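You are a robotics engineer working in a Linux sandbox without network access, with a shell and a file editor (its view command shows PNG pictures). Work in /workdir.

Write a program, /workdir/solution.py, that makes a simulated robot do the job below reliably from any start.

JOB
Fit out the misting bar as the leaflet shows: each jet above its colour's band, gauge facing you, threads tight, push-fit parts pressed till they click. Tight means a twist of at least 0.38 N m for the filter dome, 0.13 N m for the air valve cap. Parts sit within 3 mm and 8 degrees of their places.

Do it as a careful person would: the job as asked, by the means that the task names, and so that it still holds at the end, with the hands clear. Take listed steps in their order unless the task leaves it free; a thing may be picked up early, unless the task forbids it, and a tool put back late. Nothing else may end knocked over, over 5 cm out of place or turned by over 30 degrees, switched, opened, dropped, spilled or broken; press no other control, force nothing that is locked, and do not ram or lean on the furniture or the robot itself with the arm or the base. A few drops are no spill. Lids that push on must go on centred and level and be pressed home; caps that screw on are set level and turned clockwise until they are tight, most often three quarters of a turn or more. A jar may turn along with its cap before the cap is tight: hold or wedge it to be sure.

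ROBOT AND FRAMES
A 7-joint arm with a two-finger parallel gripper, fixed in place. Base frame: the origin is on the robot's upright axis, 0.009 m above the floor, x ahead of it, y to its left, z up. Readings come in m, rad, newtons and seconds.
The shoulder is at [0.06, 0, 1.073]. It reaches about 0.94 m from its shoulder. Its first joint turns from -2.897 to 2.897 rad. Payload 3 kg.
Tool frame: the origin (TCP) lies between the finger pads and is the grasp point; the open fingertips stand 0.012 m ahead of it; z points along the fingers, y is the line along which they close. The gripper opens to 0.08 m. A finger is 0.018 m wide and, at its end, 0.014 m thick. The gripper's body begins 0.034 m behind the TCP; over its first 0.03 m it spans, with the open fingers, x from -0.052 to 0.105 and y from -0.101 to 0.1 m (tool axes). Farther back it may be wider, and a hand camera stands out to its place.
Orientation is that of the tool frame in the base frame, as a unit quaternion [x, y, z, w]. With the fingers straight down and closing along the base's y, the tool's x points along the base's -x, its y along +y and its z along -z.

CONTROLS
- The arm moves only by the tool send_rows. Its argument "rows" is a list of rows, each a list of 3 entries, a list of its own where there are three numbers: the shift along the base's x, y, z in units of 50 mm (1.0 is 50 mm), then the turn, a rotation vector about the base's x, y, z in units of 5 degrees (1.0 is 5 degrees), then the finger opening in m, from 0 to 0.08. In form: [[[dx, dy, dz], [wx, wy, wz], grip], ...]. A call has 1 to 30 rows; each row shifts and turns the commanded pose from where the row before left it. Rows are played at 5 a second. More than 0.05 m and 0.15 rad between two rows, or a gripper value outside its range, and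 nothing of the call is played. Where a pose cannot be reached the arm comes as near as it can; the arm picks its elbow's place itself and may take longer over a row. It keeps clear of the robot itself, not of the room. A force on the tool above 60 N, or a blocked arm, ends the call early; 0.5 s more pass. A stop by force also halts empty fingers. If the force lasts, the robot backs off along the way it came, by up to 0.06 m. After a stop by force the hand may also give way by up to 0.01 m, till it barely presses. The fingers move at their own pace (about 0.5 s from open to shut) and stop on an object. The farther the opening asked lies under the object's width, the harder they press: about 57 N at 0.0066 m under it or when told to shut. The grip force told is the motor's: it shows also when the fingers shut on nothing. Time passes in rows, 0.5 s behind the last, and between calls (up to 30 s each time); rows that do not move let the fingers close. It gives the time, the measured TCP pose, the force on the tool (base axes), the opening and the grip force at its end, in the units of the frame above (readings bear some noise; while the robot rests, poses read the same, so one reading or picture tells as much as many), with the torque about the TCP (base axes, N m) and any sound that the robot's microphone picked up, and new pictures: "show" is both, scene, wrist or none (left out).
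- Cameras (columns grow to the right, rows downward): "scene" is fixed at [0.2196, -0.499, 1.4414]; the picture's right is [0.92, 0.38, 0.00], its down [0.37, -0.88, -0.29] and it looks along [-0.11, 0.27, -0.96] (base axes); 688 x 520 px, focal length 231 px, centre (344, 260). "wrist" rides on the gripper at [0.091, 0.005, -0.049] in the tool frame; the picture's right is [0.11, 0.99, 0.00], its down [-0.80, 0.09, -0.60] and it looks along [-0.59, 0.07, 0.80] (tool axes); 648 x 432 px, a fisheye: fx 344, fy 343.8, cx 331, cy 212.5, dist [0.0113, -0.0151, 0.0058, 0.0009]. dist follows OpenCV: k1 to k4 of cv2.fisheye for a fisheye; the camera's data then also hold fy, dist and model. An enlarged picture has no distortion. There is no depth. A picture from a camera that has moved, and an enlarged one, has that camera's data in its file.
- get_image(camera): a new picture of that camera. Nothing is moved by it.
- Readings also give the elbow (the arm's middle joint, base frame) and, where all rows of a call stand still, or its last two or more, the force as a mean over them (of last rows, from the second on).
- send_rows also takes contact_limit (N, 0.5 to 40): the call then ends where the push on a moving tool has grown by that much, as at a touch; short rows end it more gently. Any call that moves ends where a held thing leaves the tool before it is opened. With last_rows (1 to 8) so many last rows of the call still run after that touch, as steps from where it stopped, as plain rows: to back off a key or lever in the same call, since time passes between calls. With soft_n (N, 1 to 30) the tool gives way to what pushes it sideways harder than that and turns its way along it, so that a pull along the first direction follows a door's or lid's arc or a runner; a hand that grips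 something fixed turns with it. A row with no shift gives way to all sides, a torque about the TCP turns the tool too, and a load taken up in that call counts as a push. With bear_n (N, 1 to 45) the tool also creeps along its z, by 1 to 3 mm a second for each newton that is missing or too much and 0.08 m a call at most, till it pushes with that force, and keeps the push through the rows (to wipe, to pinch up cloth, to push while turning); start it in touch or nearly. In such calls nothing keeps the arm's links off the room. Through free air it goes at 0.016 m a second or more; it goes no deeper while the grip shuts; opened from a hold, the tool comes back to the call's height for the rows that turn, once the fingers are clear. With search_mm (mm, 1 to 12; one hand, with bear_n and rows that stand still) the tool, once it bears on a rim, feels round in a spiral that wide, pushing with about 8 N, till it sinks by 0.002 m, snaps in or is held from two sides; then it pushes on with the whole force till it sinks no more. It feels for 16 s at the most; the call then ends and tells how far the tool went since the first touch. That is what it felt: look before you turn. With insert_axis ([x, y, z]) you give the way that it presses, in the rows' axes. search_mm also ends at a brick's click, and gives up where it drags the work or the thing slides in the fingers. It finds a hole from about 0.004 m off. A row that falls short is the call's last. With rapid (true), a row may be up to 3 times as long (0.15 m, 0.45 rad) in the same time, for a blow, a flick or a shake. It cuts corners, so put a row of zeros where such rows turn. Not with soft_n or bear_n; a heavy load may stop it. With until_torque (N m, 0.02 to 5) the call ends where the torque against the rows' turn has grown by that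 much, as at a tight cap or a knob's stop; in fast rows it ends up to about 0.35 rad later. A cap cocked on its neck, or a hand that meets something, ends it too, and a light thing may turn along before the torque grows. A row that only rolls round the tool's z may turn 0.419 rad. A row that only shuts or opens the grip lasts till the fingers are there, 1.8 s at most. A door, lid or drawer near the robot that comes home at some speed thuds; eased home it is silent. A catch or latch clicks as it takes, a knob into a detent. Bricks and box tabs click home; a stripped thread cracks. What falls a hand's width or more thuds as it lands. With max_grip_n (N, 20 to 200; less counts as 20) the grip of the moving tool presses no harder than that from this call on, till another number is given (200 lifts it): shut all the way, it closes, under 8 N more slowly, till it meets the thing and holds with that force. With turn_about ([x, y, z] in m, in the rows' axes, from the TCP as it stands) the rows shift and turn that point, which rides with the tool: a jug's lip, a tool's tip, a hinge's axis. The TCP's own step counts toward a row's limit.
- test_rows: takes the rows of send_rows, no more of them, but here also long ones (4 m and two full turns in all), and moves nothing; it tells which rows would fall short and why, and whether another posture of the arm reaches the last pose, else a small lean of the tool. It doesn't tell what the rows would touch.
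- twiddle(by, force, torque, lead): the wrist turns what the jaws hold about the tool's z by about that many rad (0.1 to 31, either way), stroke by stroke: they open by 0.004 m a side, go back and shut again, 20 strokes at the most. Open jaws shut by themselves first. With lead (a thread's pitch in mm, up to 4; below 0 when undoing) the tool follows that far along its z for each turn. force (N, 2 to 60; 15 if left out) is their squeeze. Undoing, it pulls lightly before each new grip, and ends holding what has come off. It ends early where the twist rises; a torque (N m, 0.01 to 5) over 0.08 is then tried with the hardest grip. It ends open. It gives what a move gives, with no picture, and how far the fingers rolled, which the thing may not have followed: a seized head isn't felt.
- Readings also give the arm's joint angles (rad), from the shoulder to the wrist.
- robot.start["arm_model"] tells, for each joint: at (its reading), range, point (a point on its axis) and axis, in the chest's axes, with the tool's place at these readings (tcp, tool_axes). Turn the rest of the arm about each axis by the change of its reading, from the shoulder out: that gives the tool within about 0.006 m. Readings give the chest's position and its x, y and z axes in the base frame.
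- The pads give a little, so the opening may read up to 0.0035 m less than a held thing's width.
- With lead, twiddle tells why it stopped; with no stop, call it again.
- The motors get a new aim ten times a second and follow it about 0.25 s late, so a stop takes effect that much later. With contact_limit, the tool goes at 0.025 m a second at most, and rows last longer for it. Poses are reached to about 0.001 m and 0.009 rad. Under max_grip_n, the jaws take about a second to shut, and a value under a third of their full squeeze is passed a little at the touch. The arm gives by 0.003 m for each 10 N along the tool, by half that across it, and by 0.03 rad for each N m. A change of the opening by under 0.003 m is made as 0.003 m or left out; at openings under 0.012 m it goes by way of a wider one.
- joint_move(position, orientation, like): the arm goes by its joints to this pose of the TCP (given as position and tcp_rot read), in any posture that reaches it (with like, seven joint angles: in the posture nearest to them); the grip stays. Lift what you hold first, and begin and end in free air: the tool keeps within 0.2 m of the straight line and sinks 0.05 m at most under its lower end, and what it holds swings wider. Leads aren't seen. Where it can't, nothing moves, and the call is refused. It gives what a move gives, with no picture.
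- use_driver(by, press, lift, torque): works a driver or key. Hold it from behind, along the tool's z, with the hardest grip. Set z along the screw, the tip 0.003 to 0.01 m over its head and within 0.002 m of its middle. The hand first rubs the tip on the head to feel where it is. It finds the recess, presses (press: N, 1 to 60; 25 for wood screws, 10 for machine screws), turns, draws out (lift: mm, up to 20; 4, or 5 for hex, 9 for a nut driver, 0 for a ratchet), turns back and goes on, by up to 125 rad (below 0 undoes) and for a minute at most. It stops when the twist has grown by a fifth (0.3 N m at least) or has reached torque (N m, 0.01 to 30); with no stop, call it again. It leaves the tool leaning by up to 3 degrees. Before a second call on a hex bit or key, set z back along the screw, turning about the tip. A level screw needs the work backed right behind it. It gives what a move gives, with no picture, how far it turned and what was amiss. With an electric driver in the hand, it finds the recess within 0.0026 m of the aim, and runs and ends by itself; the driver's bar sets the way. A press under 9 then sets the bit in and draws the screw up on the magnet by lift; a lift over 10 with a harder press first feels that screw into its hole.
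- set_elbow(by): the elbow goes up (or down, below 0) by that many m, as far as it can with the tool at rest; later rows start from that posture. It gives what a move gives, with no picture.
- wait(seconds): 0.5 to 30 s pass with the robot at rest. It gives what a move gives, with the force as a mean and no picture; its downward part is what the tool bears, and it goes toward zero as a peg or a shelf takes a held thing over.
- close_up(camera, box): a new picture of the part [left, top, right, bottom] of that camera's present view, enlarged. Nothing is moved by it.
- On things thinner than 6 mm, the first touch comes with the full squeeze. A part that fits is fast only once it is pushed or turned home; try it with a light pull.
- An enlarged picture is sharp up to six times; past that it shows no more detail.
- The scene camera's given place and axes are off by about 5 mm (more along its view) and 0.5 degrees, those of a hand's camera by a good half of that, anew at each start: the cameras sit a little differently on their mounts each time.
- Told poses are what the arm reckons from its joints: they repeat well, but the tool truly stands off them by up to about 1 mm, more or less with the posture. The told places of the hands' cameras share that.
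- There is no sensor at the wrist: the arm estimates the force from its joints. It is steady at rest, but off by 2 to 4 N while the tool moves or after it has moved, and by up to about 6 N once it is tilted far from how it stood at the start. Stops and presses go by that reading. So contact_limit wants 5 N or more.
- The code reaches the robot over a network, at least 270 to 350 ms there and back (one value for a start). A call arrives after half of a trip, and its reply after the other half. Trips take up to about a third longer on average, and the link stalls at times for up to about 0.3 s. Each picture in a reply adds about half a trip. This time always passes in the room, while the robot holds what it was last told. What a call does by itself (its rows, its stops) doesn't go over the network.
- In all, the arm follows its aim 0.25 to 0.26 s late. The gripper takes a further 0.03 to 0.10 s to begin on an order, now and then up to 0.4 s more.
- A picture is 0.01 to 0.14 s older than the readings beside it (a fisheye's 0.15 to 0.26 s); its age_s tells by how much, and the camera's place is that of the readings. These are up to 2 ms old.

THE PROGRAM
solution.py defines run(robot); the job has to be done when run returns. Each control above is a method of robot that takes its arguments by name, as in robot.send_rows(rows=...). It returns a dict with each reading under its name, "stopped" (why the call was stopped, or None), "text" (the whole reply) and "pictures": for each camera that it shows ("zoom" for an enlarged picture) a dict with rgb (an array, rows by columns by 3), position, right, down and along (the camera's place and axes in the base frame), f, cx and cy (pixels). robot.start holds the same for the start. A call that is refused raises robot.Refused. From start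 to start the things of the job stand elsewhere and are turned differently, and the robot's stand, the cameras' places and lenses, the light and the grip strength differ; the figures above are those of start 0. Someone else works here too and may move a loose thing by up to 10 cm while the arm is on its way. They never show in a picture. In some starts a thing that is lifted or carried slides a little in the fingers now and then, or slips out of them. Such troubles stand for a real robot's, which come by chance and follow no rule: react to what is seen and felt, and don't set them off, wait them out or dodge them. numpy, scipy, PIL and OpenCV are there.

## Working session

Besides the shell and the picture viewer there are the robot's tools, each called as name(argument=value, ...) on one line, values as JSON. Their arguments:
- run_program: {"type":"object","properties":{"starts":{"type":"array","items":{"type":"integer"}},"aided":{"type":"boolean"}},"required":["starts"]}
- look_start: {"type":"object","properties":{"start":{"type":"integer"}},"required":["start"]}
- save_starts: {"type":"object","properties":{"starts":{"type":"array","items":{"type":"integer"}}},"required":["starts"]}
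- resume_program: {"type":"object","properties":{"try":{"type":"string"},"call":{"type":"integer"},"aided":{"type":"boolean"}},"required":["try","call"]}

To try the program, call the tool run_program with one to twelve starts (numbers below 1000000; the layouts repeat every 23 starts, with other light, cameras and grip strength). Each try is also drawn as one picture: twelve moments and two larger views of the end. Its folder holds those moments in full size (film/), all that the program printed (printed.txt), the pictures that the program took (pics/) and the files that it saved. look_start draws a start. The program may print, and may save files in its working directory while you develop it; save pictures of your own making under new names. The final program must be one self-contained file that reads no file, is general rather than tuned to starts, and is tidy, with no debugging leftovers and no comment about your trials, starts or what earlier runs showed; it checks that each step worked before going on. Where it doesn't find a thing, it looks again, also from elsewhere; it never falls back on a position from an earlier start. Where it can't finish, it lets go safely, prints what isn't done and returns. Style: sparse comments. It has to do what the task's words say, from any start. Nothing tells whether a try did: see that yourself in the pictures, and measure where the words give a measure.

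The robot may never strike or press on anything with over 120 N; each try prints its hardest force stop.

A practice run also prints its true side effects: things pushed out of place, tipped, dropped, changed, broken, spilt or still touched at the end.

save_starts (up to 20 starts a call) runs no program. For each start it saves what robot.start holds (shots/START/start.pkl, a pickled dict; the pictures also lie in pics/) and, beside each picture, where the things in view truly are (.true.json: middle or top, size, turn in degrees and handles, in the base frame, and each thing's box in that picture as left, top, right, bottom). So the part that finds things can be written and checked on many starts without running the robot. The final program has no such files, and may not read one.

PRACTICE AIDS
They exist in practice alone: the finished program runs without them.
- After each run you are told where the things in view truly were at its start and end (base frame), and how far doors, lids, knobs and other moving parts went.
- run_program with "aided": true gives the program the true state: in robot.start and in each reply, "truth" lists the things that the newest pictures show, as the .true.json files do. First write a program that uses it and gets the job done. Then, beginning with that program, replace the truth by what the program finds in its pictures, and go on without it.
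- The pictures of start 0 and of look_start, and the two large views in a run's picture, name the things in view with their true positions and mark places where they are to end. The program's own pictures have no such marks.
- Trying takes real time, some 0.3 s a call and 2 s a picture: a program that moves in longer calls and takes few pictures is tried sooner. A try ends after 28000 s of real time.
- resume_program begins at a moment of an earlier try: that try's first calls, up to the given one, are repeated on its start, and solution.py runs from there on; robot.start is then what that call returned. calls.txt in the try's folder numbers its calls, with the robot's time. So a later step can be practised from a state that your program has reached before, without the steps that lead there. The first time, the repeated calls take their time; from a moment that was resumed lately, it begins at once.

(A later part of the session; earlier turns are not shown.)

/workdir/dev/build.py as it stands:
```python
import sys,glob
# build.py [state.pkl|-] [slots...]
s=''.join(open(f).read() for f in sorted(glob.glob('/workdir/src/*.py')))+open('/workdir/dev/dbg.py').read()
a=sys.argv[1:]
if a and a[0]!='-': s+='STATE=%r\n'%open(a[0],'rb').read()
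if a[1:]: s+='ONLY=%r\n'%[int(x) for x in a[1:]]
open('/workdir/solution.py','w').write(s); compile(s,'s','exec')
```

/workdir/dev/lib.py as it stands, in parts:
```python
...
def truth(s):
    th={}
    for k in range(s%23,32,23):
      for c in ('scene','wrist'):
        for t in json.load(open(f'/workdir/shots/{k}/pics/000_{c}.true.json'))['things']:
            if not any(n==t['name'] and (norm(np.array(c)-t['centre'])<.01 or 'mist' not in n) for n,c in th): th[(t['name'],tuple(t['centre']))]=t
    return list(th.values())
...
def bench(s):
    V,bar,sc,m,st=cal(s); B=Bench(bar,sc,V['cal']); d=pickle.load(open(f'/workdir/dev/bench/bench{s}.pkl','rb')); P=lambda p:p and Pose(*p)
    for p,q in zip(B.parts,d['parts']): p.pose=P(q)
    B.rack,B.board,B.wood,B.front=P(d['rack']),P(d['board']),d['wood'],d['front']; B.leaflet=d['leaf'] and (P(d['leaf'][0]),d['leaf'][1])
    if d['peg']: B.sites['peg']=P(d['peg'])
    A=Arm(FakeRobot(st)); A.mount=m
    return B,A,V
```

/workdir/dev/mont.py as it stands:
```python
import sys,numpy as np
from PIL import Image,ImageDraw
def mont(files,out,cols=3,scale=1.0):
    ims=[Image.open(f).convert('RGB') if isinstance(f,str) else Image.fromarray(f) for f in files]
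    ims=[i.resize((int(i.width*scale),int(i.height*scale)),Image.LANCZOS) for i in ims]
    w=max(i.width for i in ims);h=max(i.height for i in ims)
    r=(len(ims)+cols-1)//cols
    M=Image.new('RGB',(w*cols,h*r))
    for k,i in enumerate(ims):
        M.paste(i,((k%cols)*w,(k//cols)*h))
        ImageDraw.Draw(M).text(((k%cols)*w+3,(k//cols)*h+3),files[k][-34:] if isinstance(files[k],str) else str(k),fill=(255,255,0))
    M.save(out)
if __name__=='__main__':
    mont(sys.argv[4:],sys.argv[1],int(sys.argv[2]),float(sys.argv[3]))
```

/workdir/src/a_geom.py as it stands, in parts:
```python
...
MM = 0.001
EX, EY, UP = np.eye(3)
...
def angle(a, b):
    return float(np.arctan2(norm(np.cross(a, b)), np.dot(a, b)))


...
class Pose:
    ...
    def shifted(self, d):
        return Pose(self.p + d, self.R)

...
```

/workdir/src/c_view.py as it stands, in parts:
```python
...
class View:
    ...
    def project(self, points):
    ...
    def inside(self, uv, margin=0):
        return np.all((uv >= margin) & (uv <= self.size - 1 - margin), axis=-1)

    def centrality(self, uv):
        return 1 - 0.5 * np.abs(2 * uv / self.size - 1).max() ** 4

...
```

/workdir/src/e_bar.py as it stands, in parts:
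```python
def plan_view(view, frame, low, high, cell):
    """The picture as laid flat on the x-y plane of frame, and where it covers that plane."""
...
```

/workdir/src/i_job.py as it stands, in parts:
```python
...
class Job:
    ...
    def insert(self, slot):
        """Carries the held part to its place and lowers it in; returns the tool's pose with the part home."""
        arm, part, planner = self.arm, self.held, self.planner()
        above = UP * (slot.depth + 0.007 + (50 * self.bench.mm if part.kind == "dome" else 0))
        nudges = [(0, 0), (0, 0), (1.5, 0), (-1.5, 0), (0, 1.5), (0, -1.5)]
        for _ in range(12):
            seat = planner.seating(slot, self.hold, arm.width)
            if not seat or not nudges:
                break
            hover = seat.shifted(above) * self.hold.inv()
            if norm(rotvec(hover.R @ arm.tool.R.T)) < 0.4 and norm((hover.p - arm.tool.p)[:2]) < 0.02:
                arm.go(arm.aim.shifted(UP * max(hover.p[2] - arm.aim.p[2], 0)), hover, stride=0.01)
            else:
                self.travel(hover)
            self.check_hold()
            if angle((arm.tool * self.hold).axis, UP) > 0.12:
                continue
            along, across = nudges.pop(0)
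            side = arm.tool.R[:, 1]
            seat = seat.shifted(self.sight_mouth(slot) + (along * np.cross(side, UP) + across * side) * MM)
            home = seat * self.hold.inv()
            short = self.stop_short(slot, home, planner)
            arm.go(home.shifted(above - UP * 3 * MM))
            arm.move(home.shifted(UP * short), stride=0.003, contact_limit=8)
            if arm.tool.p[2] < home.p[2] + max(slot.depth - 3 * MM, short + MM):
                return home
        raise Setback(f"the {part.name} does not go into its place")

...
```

```bash
cd /workdir/runs/021_start18 && grep -m3 -o "the force on the tool.\{0,200\}\|the push.\{0,200\}" calls.txt | head -3; sed -i 's/l changed by as much.*line\(, as \)\?/STOP/' log.txt ../021_start12/log.txt; awk '/== .*slot 5/{p=1} /== .*slot 7/{p=0} /== .*slot 10/{p=1} /== .*slot 11/{p=0} /== .*slot 14/{p=1} /== .*slot 15/{p=0} p' log.txt | grep -v "send [0-9]*  t" | cut -c1-150; echo; awk '/== .*slot 4/{p=1} p' ../021_start12/log.txt | grep -v "send [0-9]*  t" | cut -c1-150 | head -50
```

```text
== #265 slot 5 gauge [-225.1   52.3   10. ] tilt 89.9 az -172
 sight#268 gauge 1.06 [-225.    51.8    9.5] tilt 90.2 az -172 moved [ 0.1 -0.5 -0.5]
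  #270 send 9 {'contact_limit': 9} t646 [-265.4   45.1   15.2] F [ 0. -0.  1.] w80.1 g0   
  #271 send 2 {'max_grip_n': 200} t647 [-265.1   45.2   15.2] F [ 0. -0.  1.] w61.0 g50   
  #274 send 6 {'contact_limit': 7} t656 [-262.3  -83.    17. ] F [-2. -1.  0.] w61.0 g50   
  #275 send 2 {'max_grip_n': 200} t658 [-262.2  -82.9   17.2] F [-2. -1.  1.] w71.1 g0   
== #276 slot 5 gauge [-230.7  -57.    11.6] tilt 90.0 az -142
 sight#278 gauge 1.17 [-240.8  -62.2    9.3] tilt 90.2 az -140 moved [-10.1  -5.2  -2.3]
 sight#281 gauge 1.14 [-239.8  -61.9    9.7] tilt 89.7 az -140 moved [1.  0.3 0.4]
  #283 send 9 {'contact_limit': 9} t680 [-270.8  -88.6   13. ] F [-1.  0.  1.] w59.9 g0   
  #284 send 2 {'max_grip_n': 200} t682 [-271.1  -88.9   13.2] F [0. 1. 0.] w40.3 g50   
  #287 send 6 {'contact_limit': 7} t689 [-265.7  -77.9   13.7] F [ 1.  0. -0.] w40.3 g50   
  #288 send 2 {'max_grip_n': 200} t691 [-265.5  -77.9   13.7] F [1. 0. 0.] w50.4 g0   
== #289 slot 5 gauge [-224.7  -70.5   10.3] tilt 90.0 az -170
 sight#292 gauge 1.18 [-226.2  -70.9    9.5] tilt 90.1 az -170 moved [-1.5 -0.4 -0.8]
  #294 send 9 {'contact_limit': 9} t706 [-269.1  -79.1   15.5] F [0. 1. 3.] w59.4 g0   
  #295 send 2 {'max_grip_n': 200} t708 [-269.2  -79.    15.7] F [-0.  1.  3.] w40.3 g50   
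 hold#299 gauge 1.16 d [ 0.05 -0.14  0.15] rot [-0.24 -0.07 -0.05] grip [-4.6  -0.14  4.34]
 mouth#300 [-0.05 -0.54 -0.44] q [ 1.25  0.75 -0.35  1.99 -0.56 -0.42  0.63]
  #302 send 6 {'contact_limit': 8} t724 [-59.2  -6.3  89. ] F [-1. -2.  3.] w40.3 g50   
 inserted: tool-home [0.1 0.4 2.6] lean 44
  #303 send 2 {'max_grip_n': 200} t725 [-59.2  -6.2  89.2] F [-1. -2.  4.] w50.1 g0   
 sight#305 gauge 1.02 [-61.6  -0.7  43.7] tilt 1.4 az 59 moved [-1.  -0.5 -1.6]
== #305 slot 5 gauge [-61.6  -0.7  43.7] tilt 1.4 az 59
 sight#307 gauge 0.97 [-59.9  -0.   44.2] tilt 1.4 az -162 moved [1.7 0.7 0.5]
  #309 send 9 {'contact_limit': 9} t738 [-61.6  -0.2  96. ] F [-1.  0.  2.] w38.1 g0   
  #310 send 2 {'max_grip_n': 200} t740 [-61.6  -0.2  96.2] F [-1.  0.  2.] w20.7 g50   
 hold#313 gauge 1.18 d [ 0.16  0.03 -0.2 ] rot [0.2  1.4  0.43] grip [-0.24  0.03  7.85]
 mouth#314 [-0.07 -0.29  0.38] q [ 0.55  0.85  0.61  1.53 -0.56  0.94 -1.02]
  #316 send 6 {'contact_limit': 8} t753 [-60.7  -0.6  98.8] F [ 2.  1. -1.] w20.7 g50   
 inserted: tool-home [-0.4 -0.4  3.6] lean 2
  #317 send 7 {'contact_limit': 16} t755 [-60.6  -0.4  96. ] F [ 0. -1.  2.] w20.7 g50 STOPfar along as the tool got  
  #318 send 9 {'contact_limit': 28} t757 [-60.1  -0.2  95.1] F [1. 1. 1.] w20.7 g50 STOPfar along as the tool got snap 
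  #319 send 2 {'max_grip_n': 200} t758 [-61.2  -0.7  94.5] F [ 0. -0. -0.] w30.5 g0   
 sight#321 gauge 0.99 [-61.6  -0.3  43.2] tilt 1.1 az -1 moved [-0.9 -0.3  0.2]
FILLED gauge
== #321 slot 6 riser [ 110.3 -151.7    4.7] tilt 0.2 az 20
 sight#323 riser 0.88 [ 110.  -151.6    4.4] tilt 0.6 az -78 moved [-0.3  0.1 -0.3]
  #325 send 10 {'contact_limit': 9} t771 [ 110.  -152.3   74.3] F [0. 1. 2.] w32.5 g0   
  #326 send 2 {'max_grip_n': 200} t772 [ 110.  -152.2   74.6] F [-0.  1.  1.] w13.7 g50   
 hold#329 riser 0.97 d [ 0.13  0.12 -0.16] rot [-0.1   0.28  0.  ] grip [ 0.2   0.12 -0.99]
 mouth#330 [ 0.01 -0.42  0.16] q [ 0.61  0.72  0.41  1.61 -0.35  0.89  0.07]
  #332 send 6 {'contact_limit': 8} t784 [ -0.5   0.2 113.2] F [1. 0. 4.] w13.7 g50   
 inserted: tool-home [-0.6  0.4  1. ] lean 0
  #333 send 6 {'contact_limit': 16} t786 [ -0.2   0.5 112.2] F [ 1. -1.  2.] w13.7 g50 STOPfar along as the tool got snap 
  #334 send 2 {'max_grip_n': 200} t788 [ -0.   -0.1 111.8] F [ 1.  1. -0.] w23.8 g0   
 sight#336 riser 0.98 [-0.2 -0.2 42.3] tilt 0.2 az -19 moved [-0.2 -0.2  0.3]
FILLED riser
== #381 slot 10 blue jet [ 332.1 -240.2    7. ] tilt 88.3 az -52
 sight#384 blue jet 0.96 [ 332.3 -241.     7.2] tilt 90.0 az -53 moved [ 0.2 -0.8  0.2]
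  #386 send 7 {'contact_limit': 9} t887 [ 343.1 -255.7   16.4] F [-1. -2.  3.] w34.4 g0   
  #387 send 2 {'max_grip_n': 200} t889 [ 343.1 -255.7   16.6] F [-1. -2.  3.] w14.3 g50   
 hold#391 blue jet 0.99 d [ 0.21 -0.39  0.23] rot [-0.18  0.03  0.17] grip [-5.36 -0.39  8.05]
 mouth#392 [ 0.05 -0.06 -0.1 ] q [ 1.04  0.6   0.03  1.77  2.2  -0.01 -2.21]
  #394 send 6 {'contact_limit': 8} t905 [  2.5  -9.  127. ] F [-1. -2.  6.] w14.3 g50   
 inserted: tool-home [0.4 0.3 1.1] lean 44
  #395 send 6 {'contact_limit': 16} t907 [  2.4  -9.  126.9] F [-1. -2.  4.] w14.3 g50 STOPfar along as the tool got  
  #396 send 9 {'contact_limit': 28} t909 [  2.4  -9.  125.8] F [-3. -3.  6.] w14.3 g50 STOPfar along as the tool got snap 
  #397 send 2 {'max_grip_n': 200} t911 [  2.4  -9.2 125.6] F [-1. -2.  2.] w24.4 g0   
 sight#399 blue jet 0.97 [ -0.1   0.  107.1] tilt 0.7 az -50 moved [-0.1  0.  -0.4]
FILLED blue jet
== #479 slot 14 spreader [ 55.4 -77.3  -0.2] tilt 0.3 az 94
 sight#481 spreader 0.91 [ 56.1 -77.3  -1. ] tilt 0.1 az -4 moved [ 0.7  0.  -0.8]
  #483 send 7 {'contact_limit': 9} t1091 [ 56.3 -77.1  21.1] F [-1.  2.  1.] w37.5 g0   
  #484 send 2 {'max_grip_n': 40} t1092 [ 56.1 -77.1  21.3] F [-1.  2.  1.] w18.2 g38   
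 hold#487 spreader 0.98 d [-0.64  0.    0.75] rot [-0.14  0.07 -0.  ] grip [-0.46  0.    6.09]
 mouth#488 [-0.13 -0.22  0.1 ] q [ 1.19  0.64 -0.29  1.6   0.21  0.93 -0.24]
  #490 send 5 {'contact_limit': 8} t1104 [  0.    0.1 152.1] F [-1.  1.  3.] w17.9 g38   
 inserted: tool-home [0.  0.8 0.1] lean 0
  #491 send 6 {'contact_limit': 16} t1106 [ -0.    0.5 151.1] F [-1. -1.  3.] w17.9 g39 STOPfar along as the tool got snap 
  #492 send 2 {'max_grip_n': 200} t1107 [ -0.4   1.3 150.7] F [-0. -0.  0.] w28.0 g0   
 sight#494 spreader 0.85 [ -0.2   0.5 128.6] tilt 0.3 az -59 moved [-0.2  0.5 -0.3]
FILLED spreader

== #115 slot 4 dome [-79.6 -63.9  23.1] tilt 89.9 az -58
 sight#117 dome 0.91 [-79.2 -64.3  23.6] tilt 89.1 az -58 moved [ 0.4 -0.4  0.5]
  #119 send 10 {'contact_limit': 9} t303 [-59.1 -97.4  28.1] F [1. 1. 1.] w64.8 g0   
  #120 send 2 {'max_grip_n': 200} t305 [-58.9 -97.4  28.1] F [-0.  1.  1.] w46.4 g42   
  #123 send 6 {'contact_limit': 7} t312 [ -44.7 -113.6   28.9] F [-1.  1.  1.] w46.4 g42   
  #124 send 2 {'max_grip_n': 200} t314 [ -44.7 -113.8   27.9] F [-1.  0.  2.] w56.5 g0   
== #125 slot 4 dome [-45.8 -75.2  25.1] tilt 91.1 az -88
 sight#129 dome 0.98 [-46.1 -75.5  23.8] tilt 90.9 az -88 moved [-0.3 -0.3 -1.3]
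  #131 send 10 {'contact_limit': 9} t331 [ -45.7 -115.7   27. ] F [2. 1. 2.] w63.4 g0   
  #132 send 2 {'max_grip_n': 200} t332 [ -45.6 -115.7   27.2] F [2. 1. 2.] w46.1 g42   
 hold#136 dome 0.97 d [ 0.02  0.15 -0.51] rot [ 0.41 -0.33 -0.51] grip [-2.43  0.15  2.77]
 mouth#137 [-1.07  0.03  0.52] q [ 0.81  0.65  0.46  1.81 -2.15  0.36  2.07]
  #139 send 22 {'contact_limit': 8} t351 [-129.    -4.   105.2] F [ 3. -2.  3.] w46.1 g42 STOPfar along as the tool got  
 hold#141 dome 0.96 d [ 0.4  -0.04 -0.25] rot [-0.15 -0.46  0.18] grip [-2.03  0.11  2.52]
 mouth#142 [-1.09  0.03  0.68] q [ 0.43  0.86  0.91  1.85 -2.19  0.58  1.82]
  #144 send 22 {'contact_limit': 8} t361 [-129.3   -4.   105.4] F [-0.  1.  5.] w46.1 g42 STOPfar along as the tool got  
 hold#146 dome 0.98 d [0.06 0.28 0.06] rot [ 0.01 -0.59 -0.01] grip [-1.97  0.39  2.58]
 mouth#147 [-1.24  0.2   0.36] q [ 0.44  0.86  0.91  1.85 -2.17  0.58  1.81]
  #149 send 22 {'contact_limit': 8} t372 [-130.2   -0.8  107.5] F [1. 2. 5.] w46.1 g43 STOPfar along as the tool got  
 hold#151 dome 0.97 d [ 0.21 -0.24 -0.14] rot [ 0.05 -0.11 -0.06] grip [-1.76  0.16  2.45]
 mouth#152 [-1.15 -0.09  0.49] q [ 0.44  0.85  0.9   1.85 -2.15  0.58  1.8 ]
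  #154 send 22 {'contact_limit': 8} t382 [-129.    -4.1  105.3] F [2. 0. 4.] w46.1 g42 STOPfar along as the tool got  
 hold#156 dome 0.98 d [-0.53  0.19  0.37] rot [-0.06 -0.6   0.07] grip [-2.3   0.35  2.82]
 mouth#157 [-1.16 -0.12  0.47] q [ 0.44  0.85  0.9   1.85 -2.15  0.58  1.8 ]
  #159 send 22 {'contact_limit': 8} t392 [-129.3   -3.6  106.6] F [3. 1. 5.] w46.1 g42 STOPfar along as the tool got  
 hold#161 dome 0.97 d [ 1.38 -0.29  0.56] rot [ 0.01  0.31 -0.02] grip [-0.92  0.05  3.37]
 mouth#162 [-1.22  0.02  0.64] q [ 0.44  0.85  0.9   1.85 -2.14  0.58  1.78]
  #164 send 22 {'contact_limit': 8} t402 [-129.1   -3.7  108. ] F [ 0. -2. -1.] w46.1 g42 STOPfar along as the tool got  
SETBACK insert the dome does not go into its place
Traceback (most recent call last):
  File "solution.py", line 1553, in fill
    self.advance(part, slot)
    ~~~~~~~~~~~~^^^^^^^^^^^^
  File "solution.py", line 1604, in new
    try: r=old(s,*a,**k)
           ~~~^^^^^^^^^^
  File "solution.py", line 1529, in advance
    home = self.insert(slot)
  File "solution.py", line 1604, in new
    try: r=old(s,*a,**k)
           ~~~^^^^^^^^^^
  File "solution.py", line 1482, in insert
    raise Setback(f"the {part.name} does not go into its place")
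<run_path>.Setback: the dome does not go into its place

During handling of the above exception, another exception occurred:

Traceback (most recent call last):
  File "solution.py", line 1648, in run
    if STATE is None and ONLY is None: return _run(robot)
```

```bash
cd /workdir/runs/021_start18 && python ../../dev/mont.py /tmp/a.png 5 .48 $(ls d*dome*.jpg | head -3) d*gauge*.jpg d*blue_jet*.jpg $(ls d*spreader*.jpg | head -4)
```

```text
(no output)
```

View /tmp/a.png

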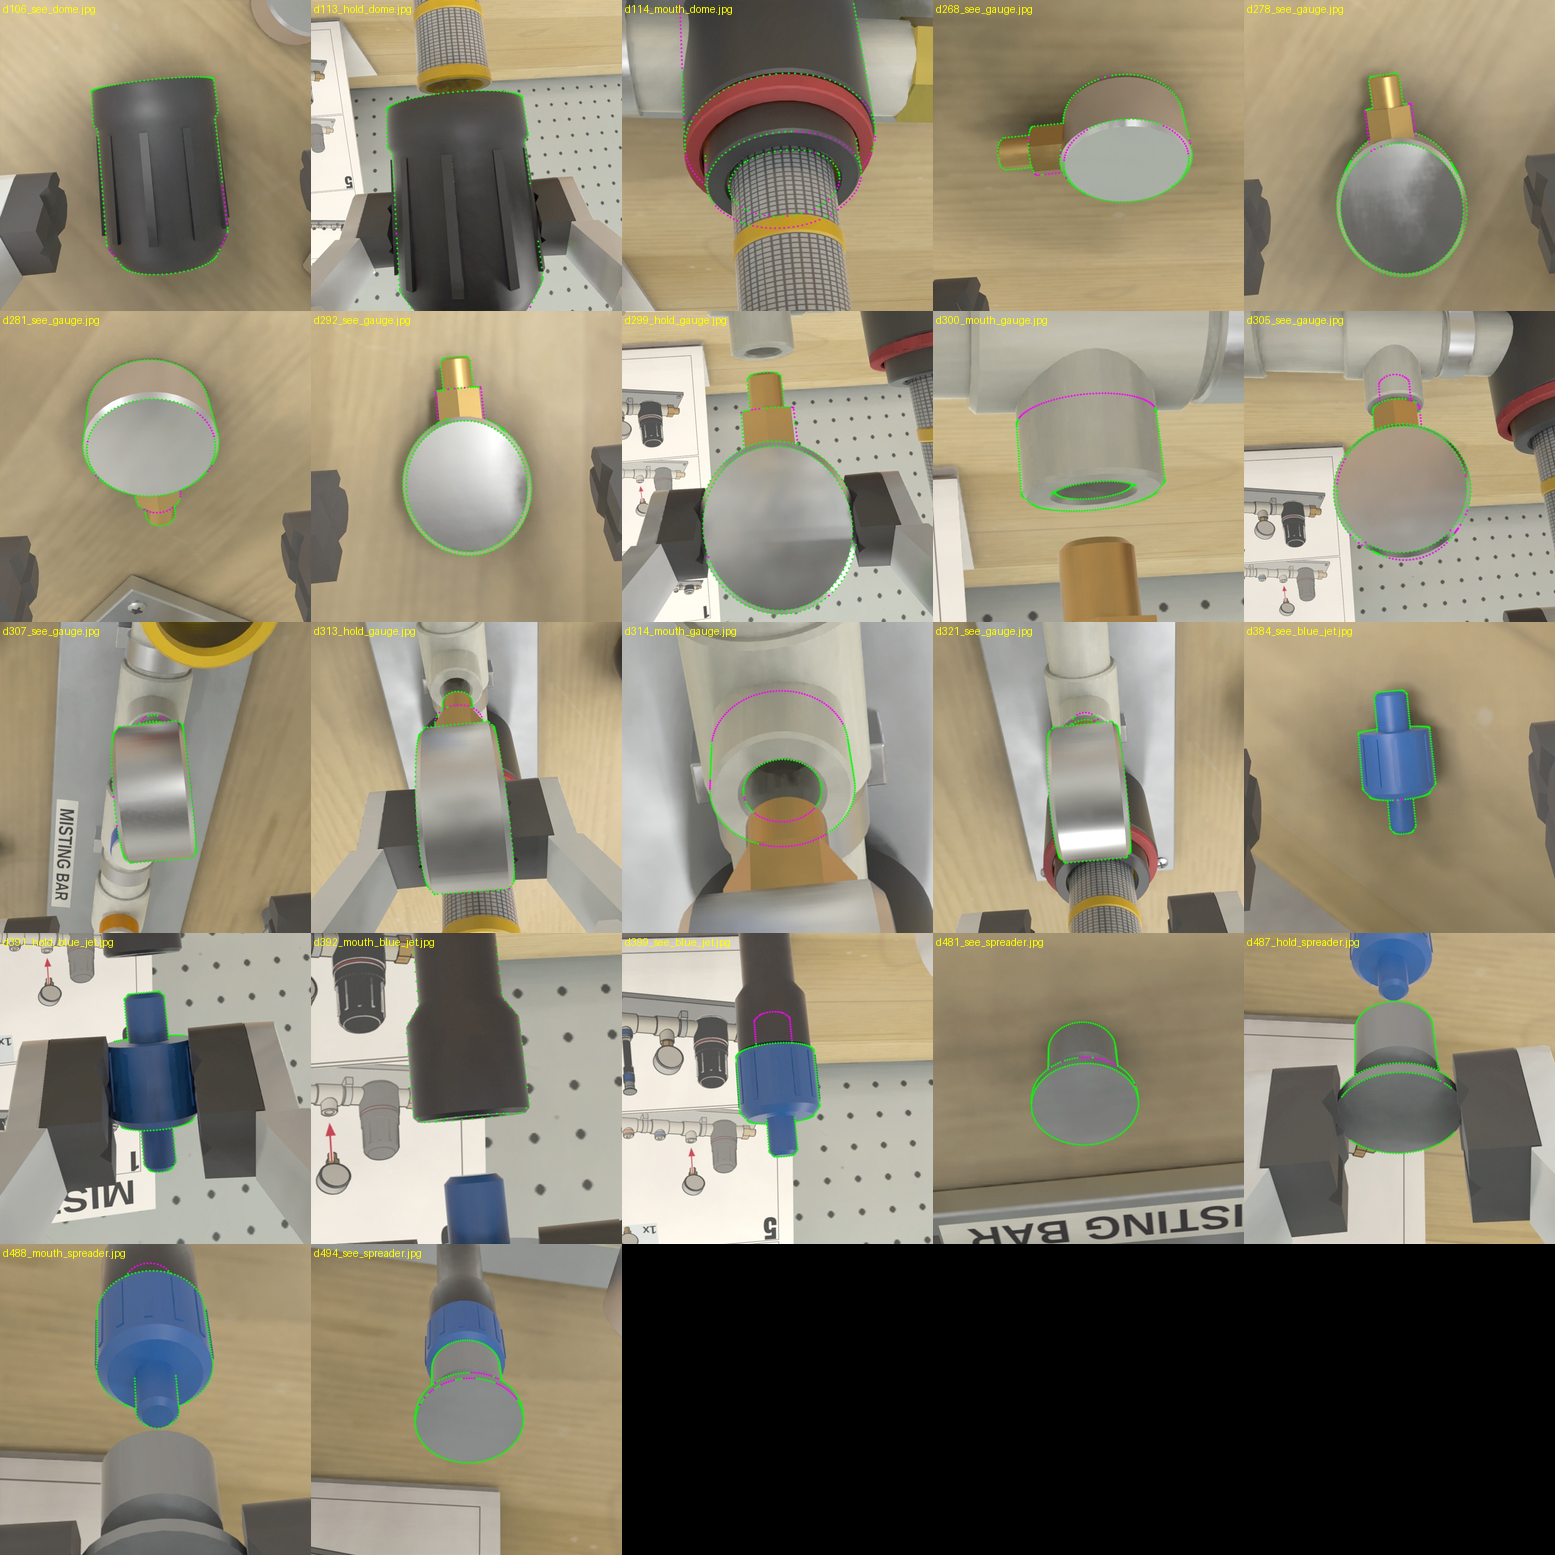

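```bash
cd /workdir/runs/021_start12 && grep "sight.*cartridge\|inserted" log.txt; python ../../dev/mont.py /tmp/a.png 4 .6 d136*.jpg d137*.jpg d141*.jpg d142*jpg d161*jpg d162*jpg $(ls d*see_cartridge*|tail -1) $(ls film/*|tail -1); ls film
```

```text
 inserted: tool-home [-0.7  0.3  0.3] lean 0
 inserted: tool-home [-0.1 -0.8  2.5] lean 1
 sight#66 cartridge 0.89 [-319.4 -103.4    0.4] tilt 0.5 az 142 moved [-0.1 -0.5  0.2]
 inserted: tool-home [-0.2  0.7  6.5] lean 1
 sight#93 cartridge 0.70 [-130.8    1.1   58.9] tilt 1.2 az 113 moved [-1.6  1.1  1.5]
 inserted: tool-home [0.1 0.6 6.1] lean 1
00_0s.png
01_18s.png
02_39s.png
03_64s.png
04_91s.png
05_113s.png
06_135s.png
07_163s.png
08_201s.png
09_305s.png
10_361s.png
11_403s.png
```

View /tmp/a.png

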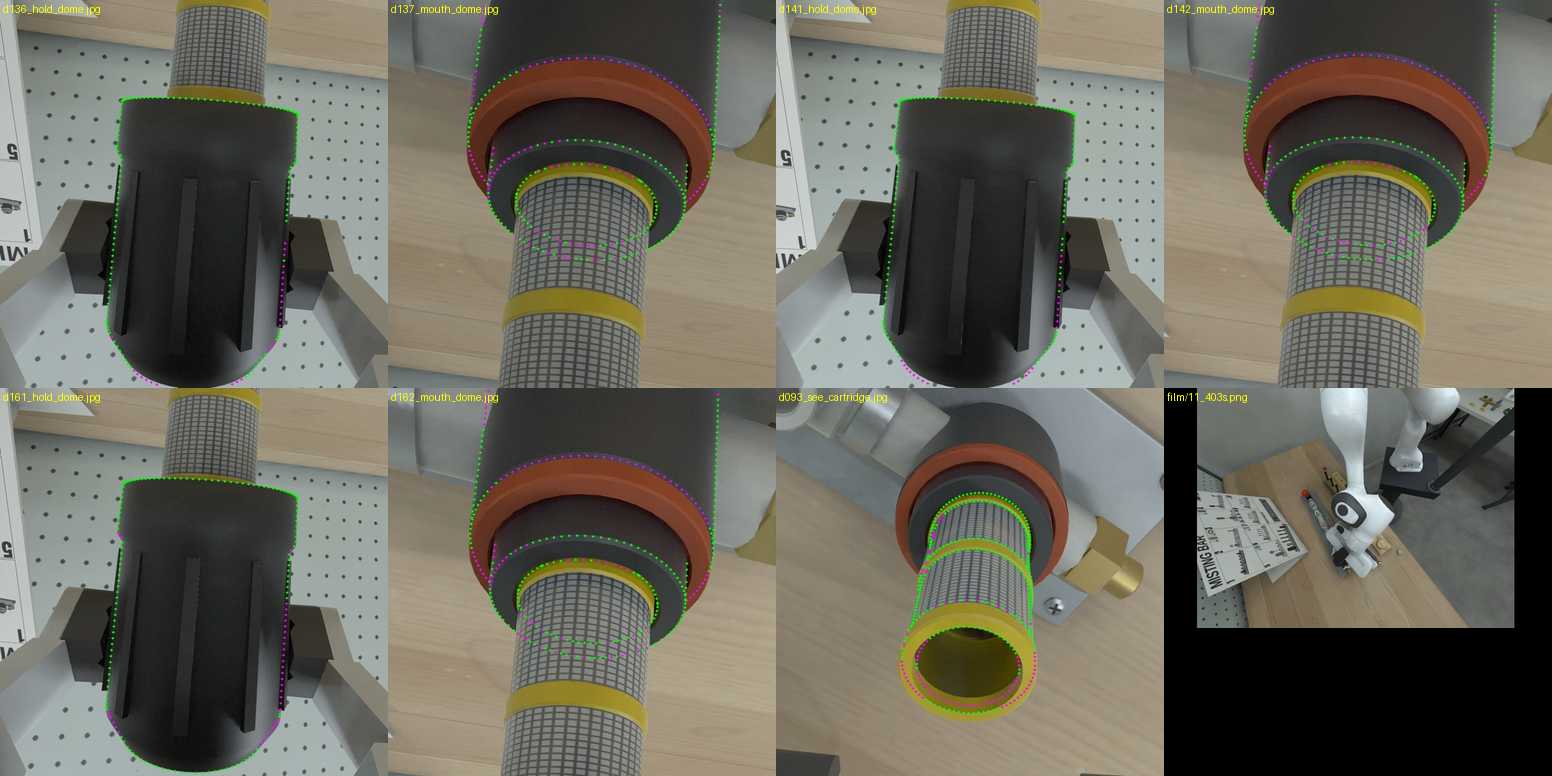

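```bash
cd /workdir
python - <<'E'
f='/workdir/src/i_job.py'; s=open(f).read()
s=s.replace("if arm.tool.p[2] < home.p[2] + max(slot.depth - 3 * MM, short + MM):","if arm.tool.p[2] < home.p[2] + max(slot.depth + (3 if part.kind == 'dome' else -2.5) * MM, short + MM):")
open(f,'w').write(s)
E
python dev/build.py runs/021_start18/s102.pkl 4; sed -n 100,104p runs/021_start18/calls.txt | cut -c1-120
cd dev; cat > /tmp/v.py <<'E'
import sys; sys.path.insert(0,'/workdir/dev')
from lib import *
ims=[]
for s,P in [(0,None),(5,None),(3,[290,-4,17]),(21,[-205,-2,8]),(13,[99,-22,15]),(6,[17,-27,15]),(22,[90,-90,8]),(14,[-237,20,22]),(2,[-100,-27,17]),(14,[138,40,14])]:
    B,A,V=bench(s)
    p=B.parts[5].pose(B.parts[5].shape.middle) if P is None else B.bar(np.array(P)*MM)
    vs=sorted(V['survey'],key=lambda v:-v.centrality(v.project(p)))
    for v in vs[:2 if P is None else 1]:
        u=v.project(p); ims.append(cv2.warpAffine(v.rgb,np.array([[2.,0,150-2*u[0]],[0,2,150-2*u[1]]]),(300,300)))
mont(ims,'/tmp/a.png',6,1)
print([t for t in truth(7) if 'dome' in t['name']])
E
python /tmp/v.py
```

```text
100 274.7 s send_rows
101 276.8 s send_rows
102 277.1 s close_up
103 278.9 s send_rows
104 285.8 s send_rows
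[{'name': 'filter dome', 'centre': [0.206, 0.485, 0.758], 'size': [0.052, 0.051, 0.065], 'yaw': 119.0, 'tilt': 91, 'foot_top_z': [0.732, 0.784], 'box': [376, 331, 405, 371]}]
```

resume_program(try="021_start18", call=102)

```text
start 18: the program ran to its end; ended at 412 s after 26 calls; force stops 0; side effects: none; picture: runs/022_start18/film.png
truly, at the start (base frame, m): seal ring middle [0.163, 0.592, 0.765], turned -41.0 degrees; valve float middle [0.4, 0.44, 0.757], turned -34.0 degrees; mesh cartridge middle [0.364, 0.522, 0.768], turned 170.0 degrees; filter dome middle [0.23, 0.712, 0.763], turned 5.0 degrees; air valve cap middle [0.811, 0.373, 0.751], turned 27.0 degrees; small pressure gauge middle [0.309, 0.778, 0.75], turned -127.0 degrees; mist riser middle [0.432, 0.38, 0.781], turned -102.0 degrees; mist riser middle [0.48, 0.35, 0.781], turned -164.0 degrees; mist riser middle [0.528, 0.321, 0.781], turned 131.0 degrees; mist riser middle [0.576, 0.292, 0.781], turned -86.0 degrees; blue jet middle [0.528, 0.147, 0.748], turned -97.0 degrees; orange jet middle [0.286, 0.409, 0.748], turned 74.0 degrees; green jet middle [0.686, 0.238, 0.748], turned 129.0 degrees; red jet middle [0.689, 0.317, 0.748], turned -139.0 degrees; mist spreader middle [0.261, 0.461, 0.748], turned 165.0 degrees; mist spreader middle [0.445, 0.471, 0.748], turned -95.0 degrees
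truly, at the end (base frame, m): seal ring middle [0.368, 0.653, 0.796], turned -56.0 degrees; filter dome middle [0.368, 0.653, 0.828], turned -131.0 degrees; air valve cap middle [0.634, 0.396, 0.815], turned 15.0 degrees; small pressure gauge middle [0.309, 0.778, 0.75], turned -127.0 degrees; mist riser middle [0.432, 0.38, 0.781], turned -102.0 degrees; mist riser middle [0.48, 0.35, 0.781], turned -164.0 degrees; mist riser middle [0.528, 0.321, 0.781], turned 131.0 degrees; mist riser middle [0.576, 0.292, 0.781], turned -86.0 degrees; blue jet middle [0.528, 0.147, 0.748], turned -97.0 degrees; orange jet middle [0.286, 0.409, 0.748], turned 74.0 degrees; green jet middle [0.686, 0.238, 0.748], turned 129.0 degrees; red jet middle [0.689, 0.317, 0.748], turned -139.0 degrees; mist spreader middle [0.261, 0.461, 0.748], turned 165.0 degrees; mist spreader middle [0.445, 0.471, 0.748], turned -95.0 degrees; mist spreader middle [0.592, 0.574, 0.748], turned 38.0 degrees; mist spreader middle [0.338, 0.478, 0.748], turned 122.0 degrees
```

View /tmp/a.png

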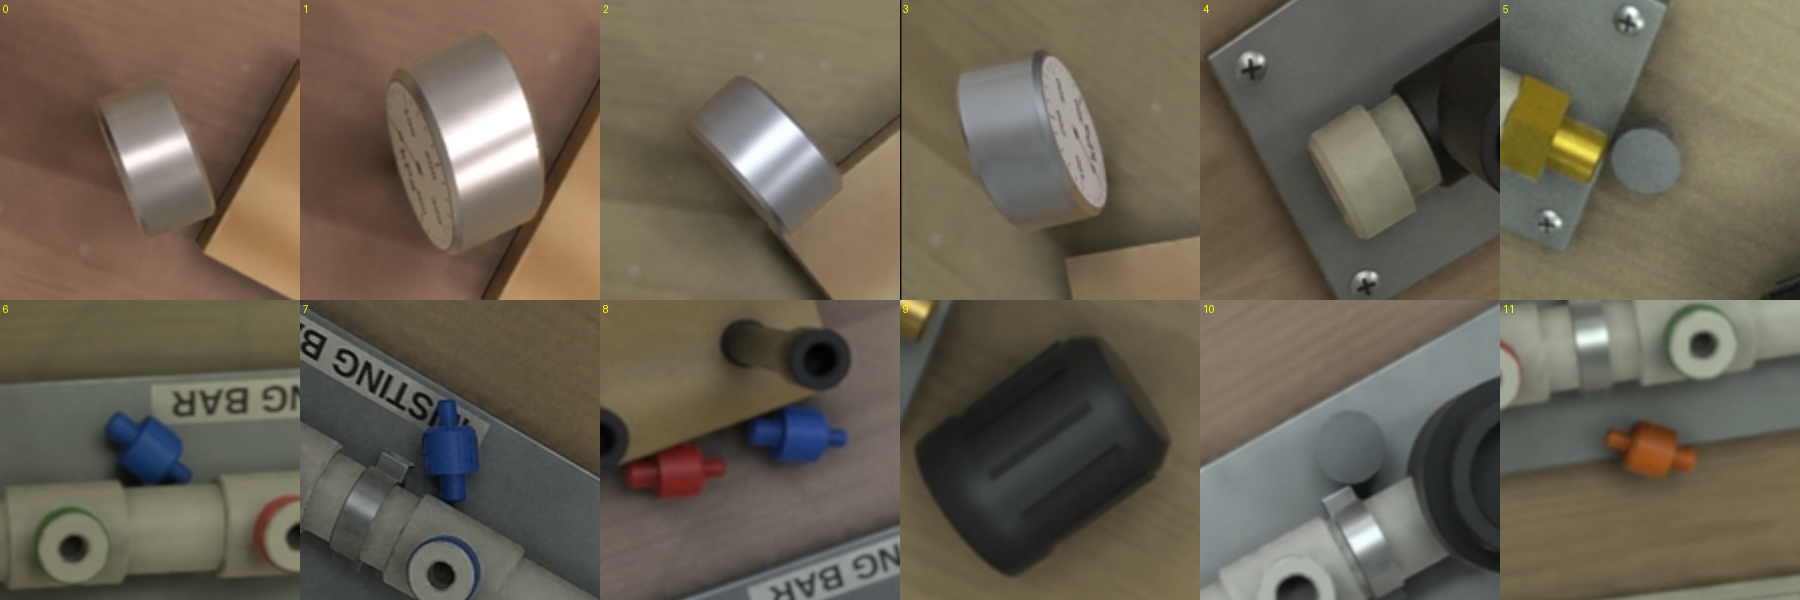

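```bash
cd /workdir/runs/022_start18 && cut -c1-190 log.txt | tail -20
```

```text
  #10 send 30  t306 [-165.4  -19.8  174.9] F [-1. -2.  3.] w45.1 g50   
  #11 send 13  t310 [-124.2   -1.6  158.2] F [-1. -2.  4.] w45.1 g50   
 hold#12 dome 0.97 d [ 0.5   0.15 -0.58] rot [-0.11 -0.49  0.11] grip [-1.43  0.15 -0.04]
 mouth#13 [-0.54 -0.13  0.38] q [ 0.31  0.86  0.87  1.8  -1.92  0.44  1.47]
  #14 send 3  t313 [-126.6   -1.3  154.9] F [-0. -2.  4.] w45.1 g50   
  #15 send 21 {'contact_limit': 8} t318 [-126.    -1.8  103.8] F [ 1. -3.  2.] w44.8 g49 l changed by as much as was asked; the commanded pose now lies on the row's line, as far along as the
 inserted: tool-home [ 0.3 -0.7  7.4] lean 43
  #16 send 2 {'max_grip_n': 200} t319 [-126.4   -1.   104.7] F [-1. -1.  3.] w54.9 g0   
  #17 send 6  t321 [-126.6   -1.5  149.6] F [-2. -1.  1.] w54.9 g0   
 sight#18 dome 0.96 [-126.5   -0.6   63.6] tilt 0.4 az 49 moved [ 0.2 -0.7 -2.1]
== #18 slot 4 dome [-126.5   -0.6   63.6] tilt 0.4 az 49
  #19 send 12  t325 [-126.8   -0.5  154.7] F [-0. -0.  1.] w63.0 g0   
  #20 send 3  t326 [-126.7   -0.1  142.5] F [ 0. -0.  2.] w63.0 g0   
  #21 send 9 {'contact_limit': 9} t329 [-126.6   -0.2  104. ] F [-0.  0.  1.] w63.0 g0   
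  #22 send 2 {'max_grip_n': 200} t331 [-126.5   -0.1  104.2] F [-0.  0.  1.] w45.1 g49   
  #23 twid 0 {'by': 20, 'force': 35, 'lead': 2.5, 'torque': 0.8} t408 [-128.7   -1.9   97.8] F [-0.  1.  1.] w68.9 g0 the twist at the wrist rose to the torque asked for  17.366
  #24 send 2 {'max_grip_n': 200} t409 [-128.7   -1.9   97.8] F [-0.  1.  1.] w78.7 g0   
  #25 send 6  t411 [-128.8   -2.4  143. ] F [ 0. -0.  0.] w78.7 g0   
 sight#26 dome 0.96 [-128.4   -1.8   58.2] tilt 1.9 az 35 moved [-2.3 -1.8  1.2]
FILLED dome
```

```bash
cd /workdir/dev; cat > /tmp/v.py <<'E'
import sys; sys.path.insert(0,'/workdir/dev')
from lib import *
rows=[]
for s in (7,12):
    B,A,V=bench(s); sc=B.mm/MM; segs=[]
    for x0 in range(-230,330,80):
        p=B.bar(np.array([x0+40,0,28])*B.mm)
        v=min([v for v in V['survey']+V['mid'] if v.inside(v.project(p),70)],key=lambda v:angle(v.cam.p-p,UP))
        rgb,_=plan_view(v,B.bar.shifted(UP*28*B.mm),np.array([x0,-50])*B.mm,np.array([x0+79.9,49.9])*B.mm,B.mm/3)
        segs.append(rgb[:300,:240])
    im=np.clip(255*(np.hstack(segs)/255)**.7,0,255).astype(np.uint8).copy()
    for x in range(-220,330,20):
        cv2.line(im,((x+230)*3,140),((x+230)*3,160),(255,0,0)); cv2.putText(im,str(x),((x+230)*3-15,20),0,.4,(255,255,0))
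    for y in (-15,15): im[150+3*y,::4]=(255,0,0)
    rows.append(im)
mont(rows,'/tmp/a.png',1,1)
E
python /tmp/v.py
```

```text
(no output)
```

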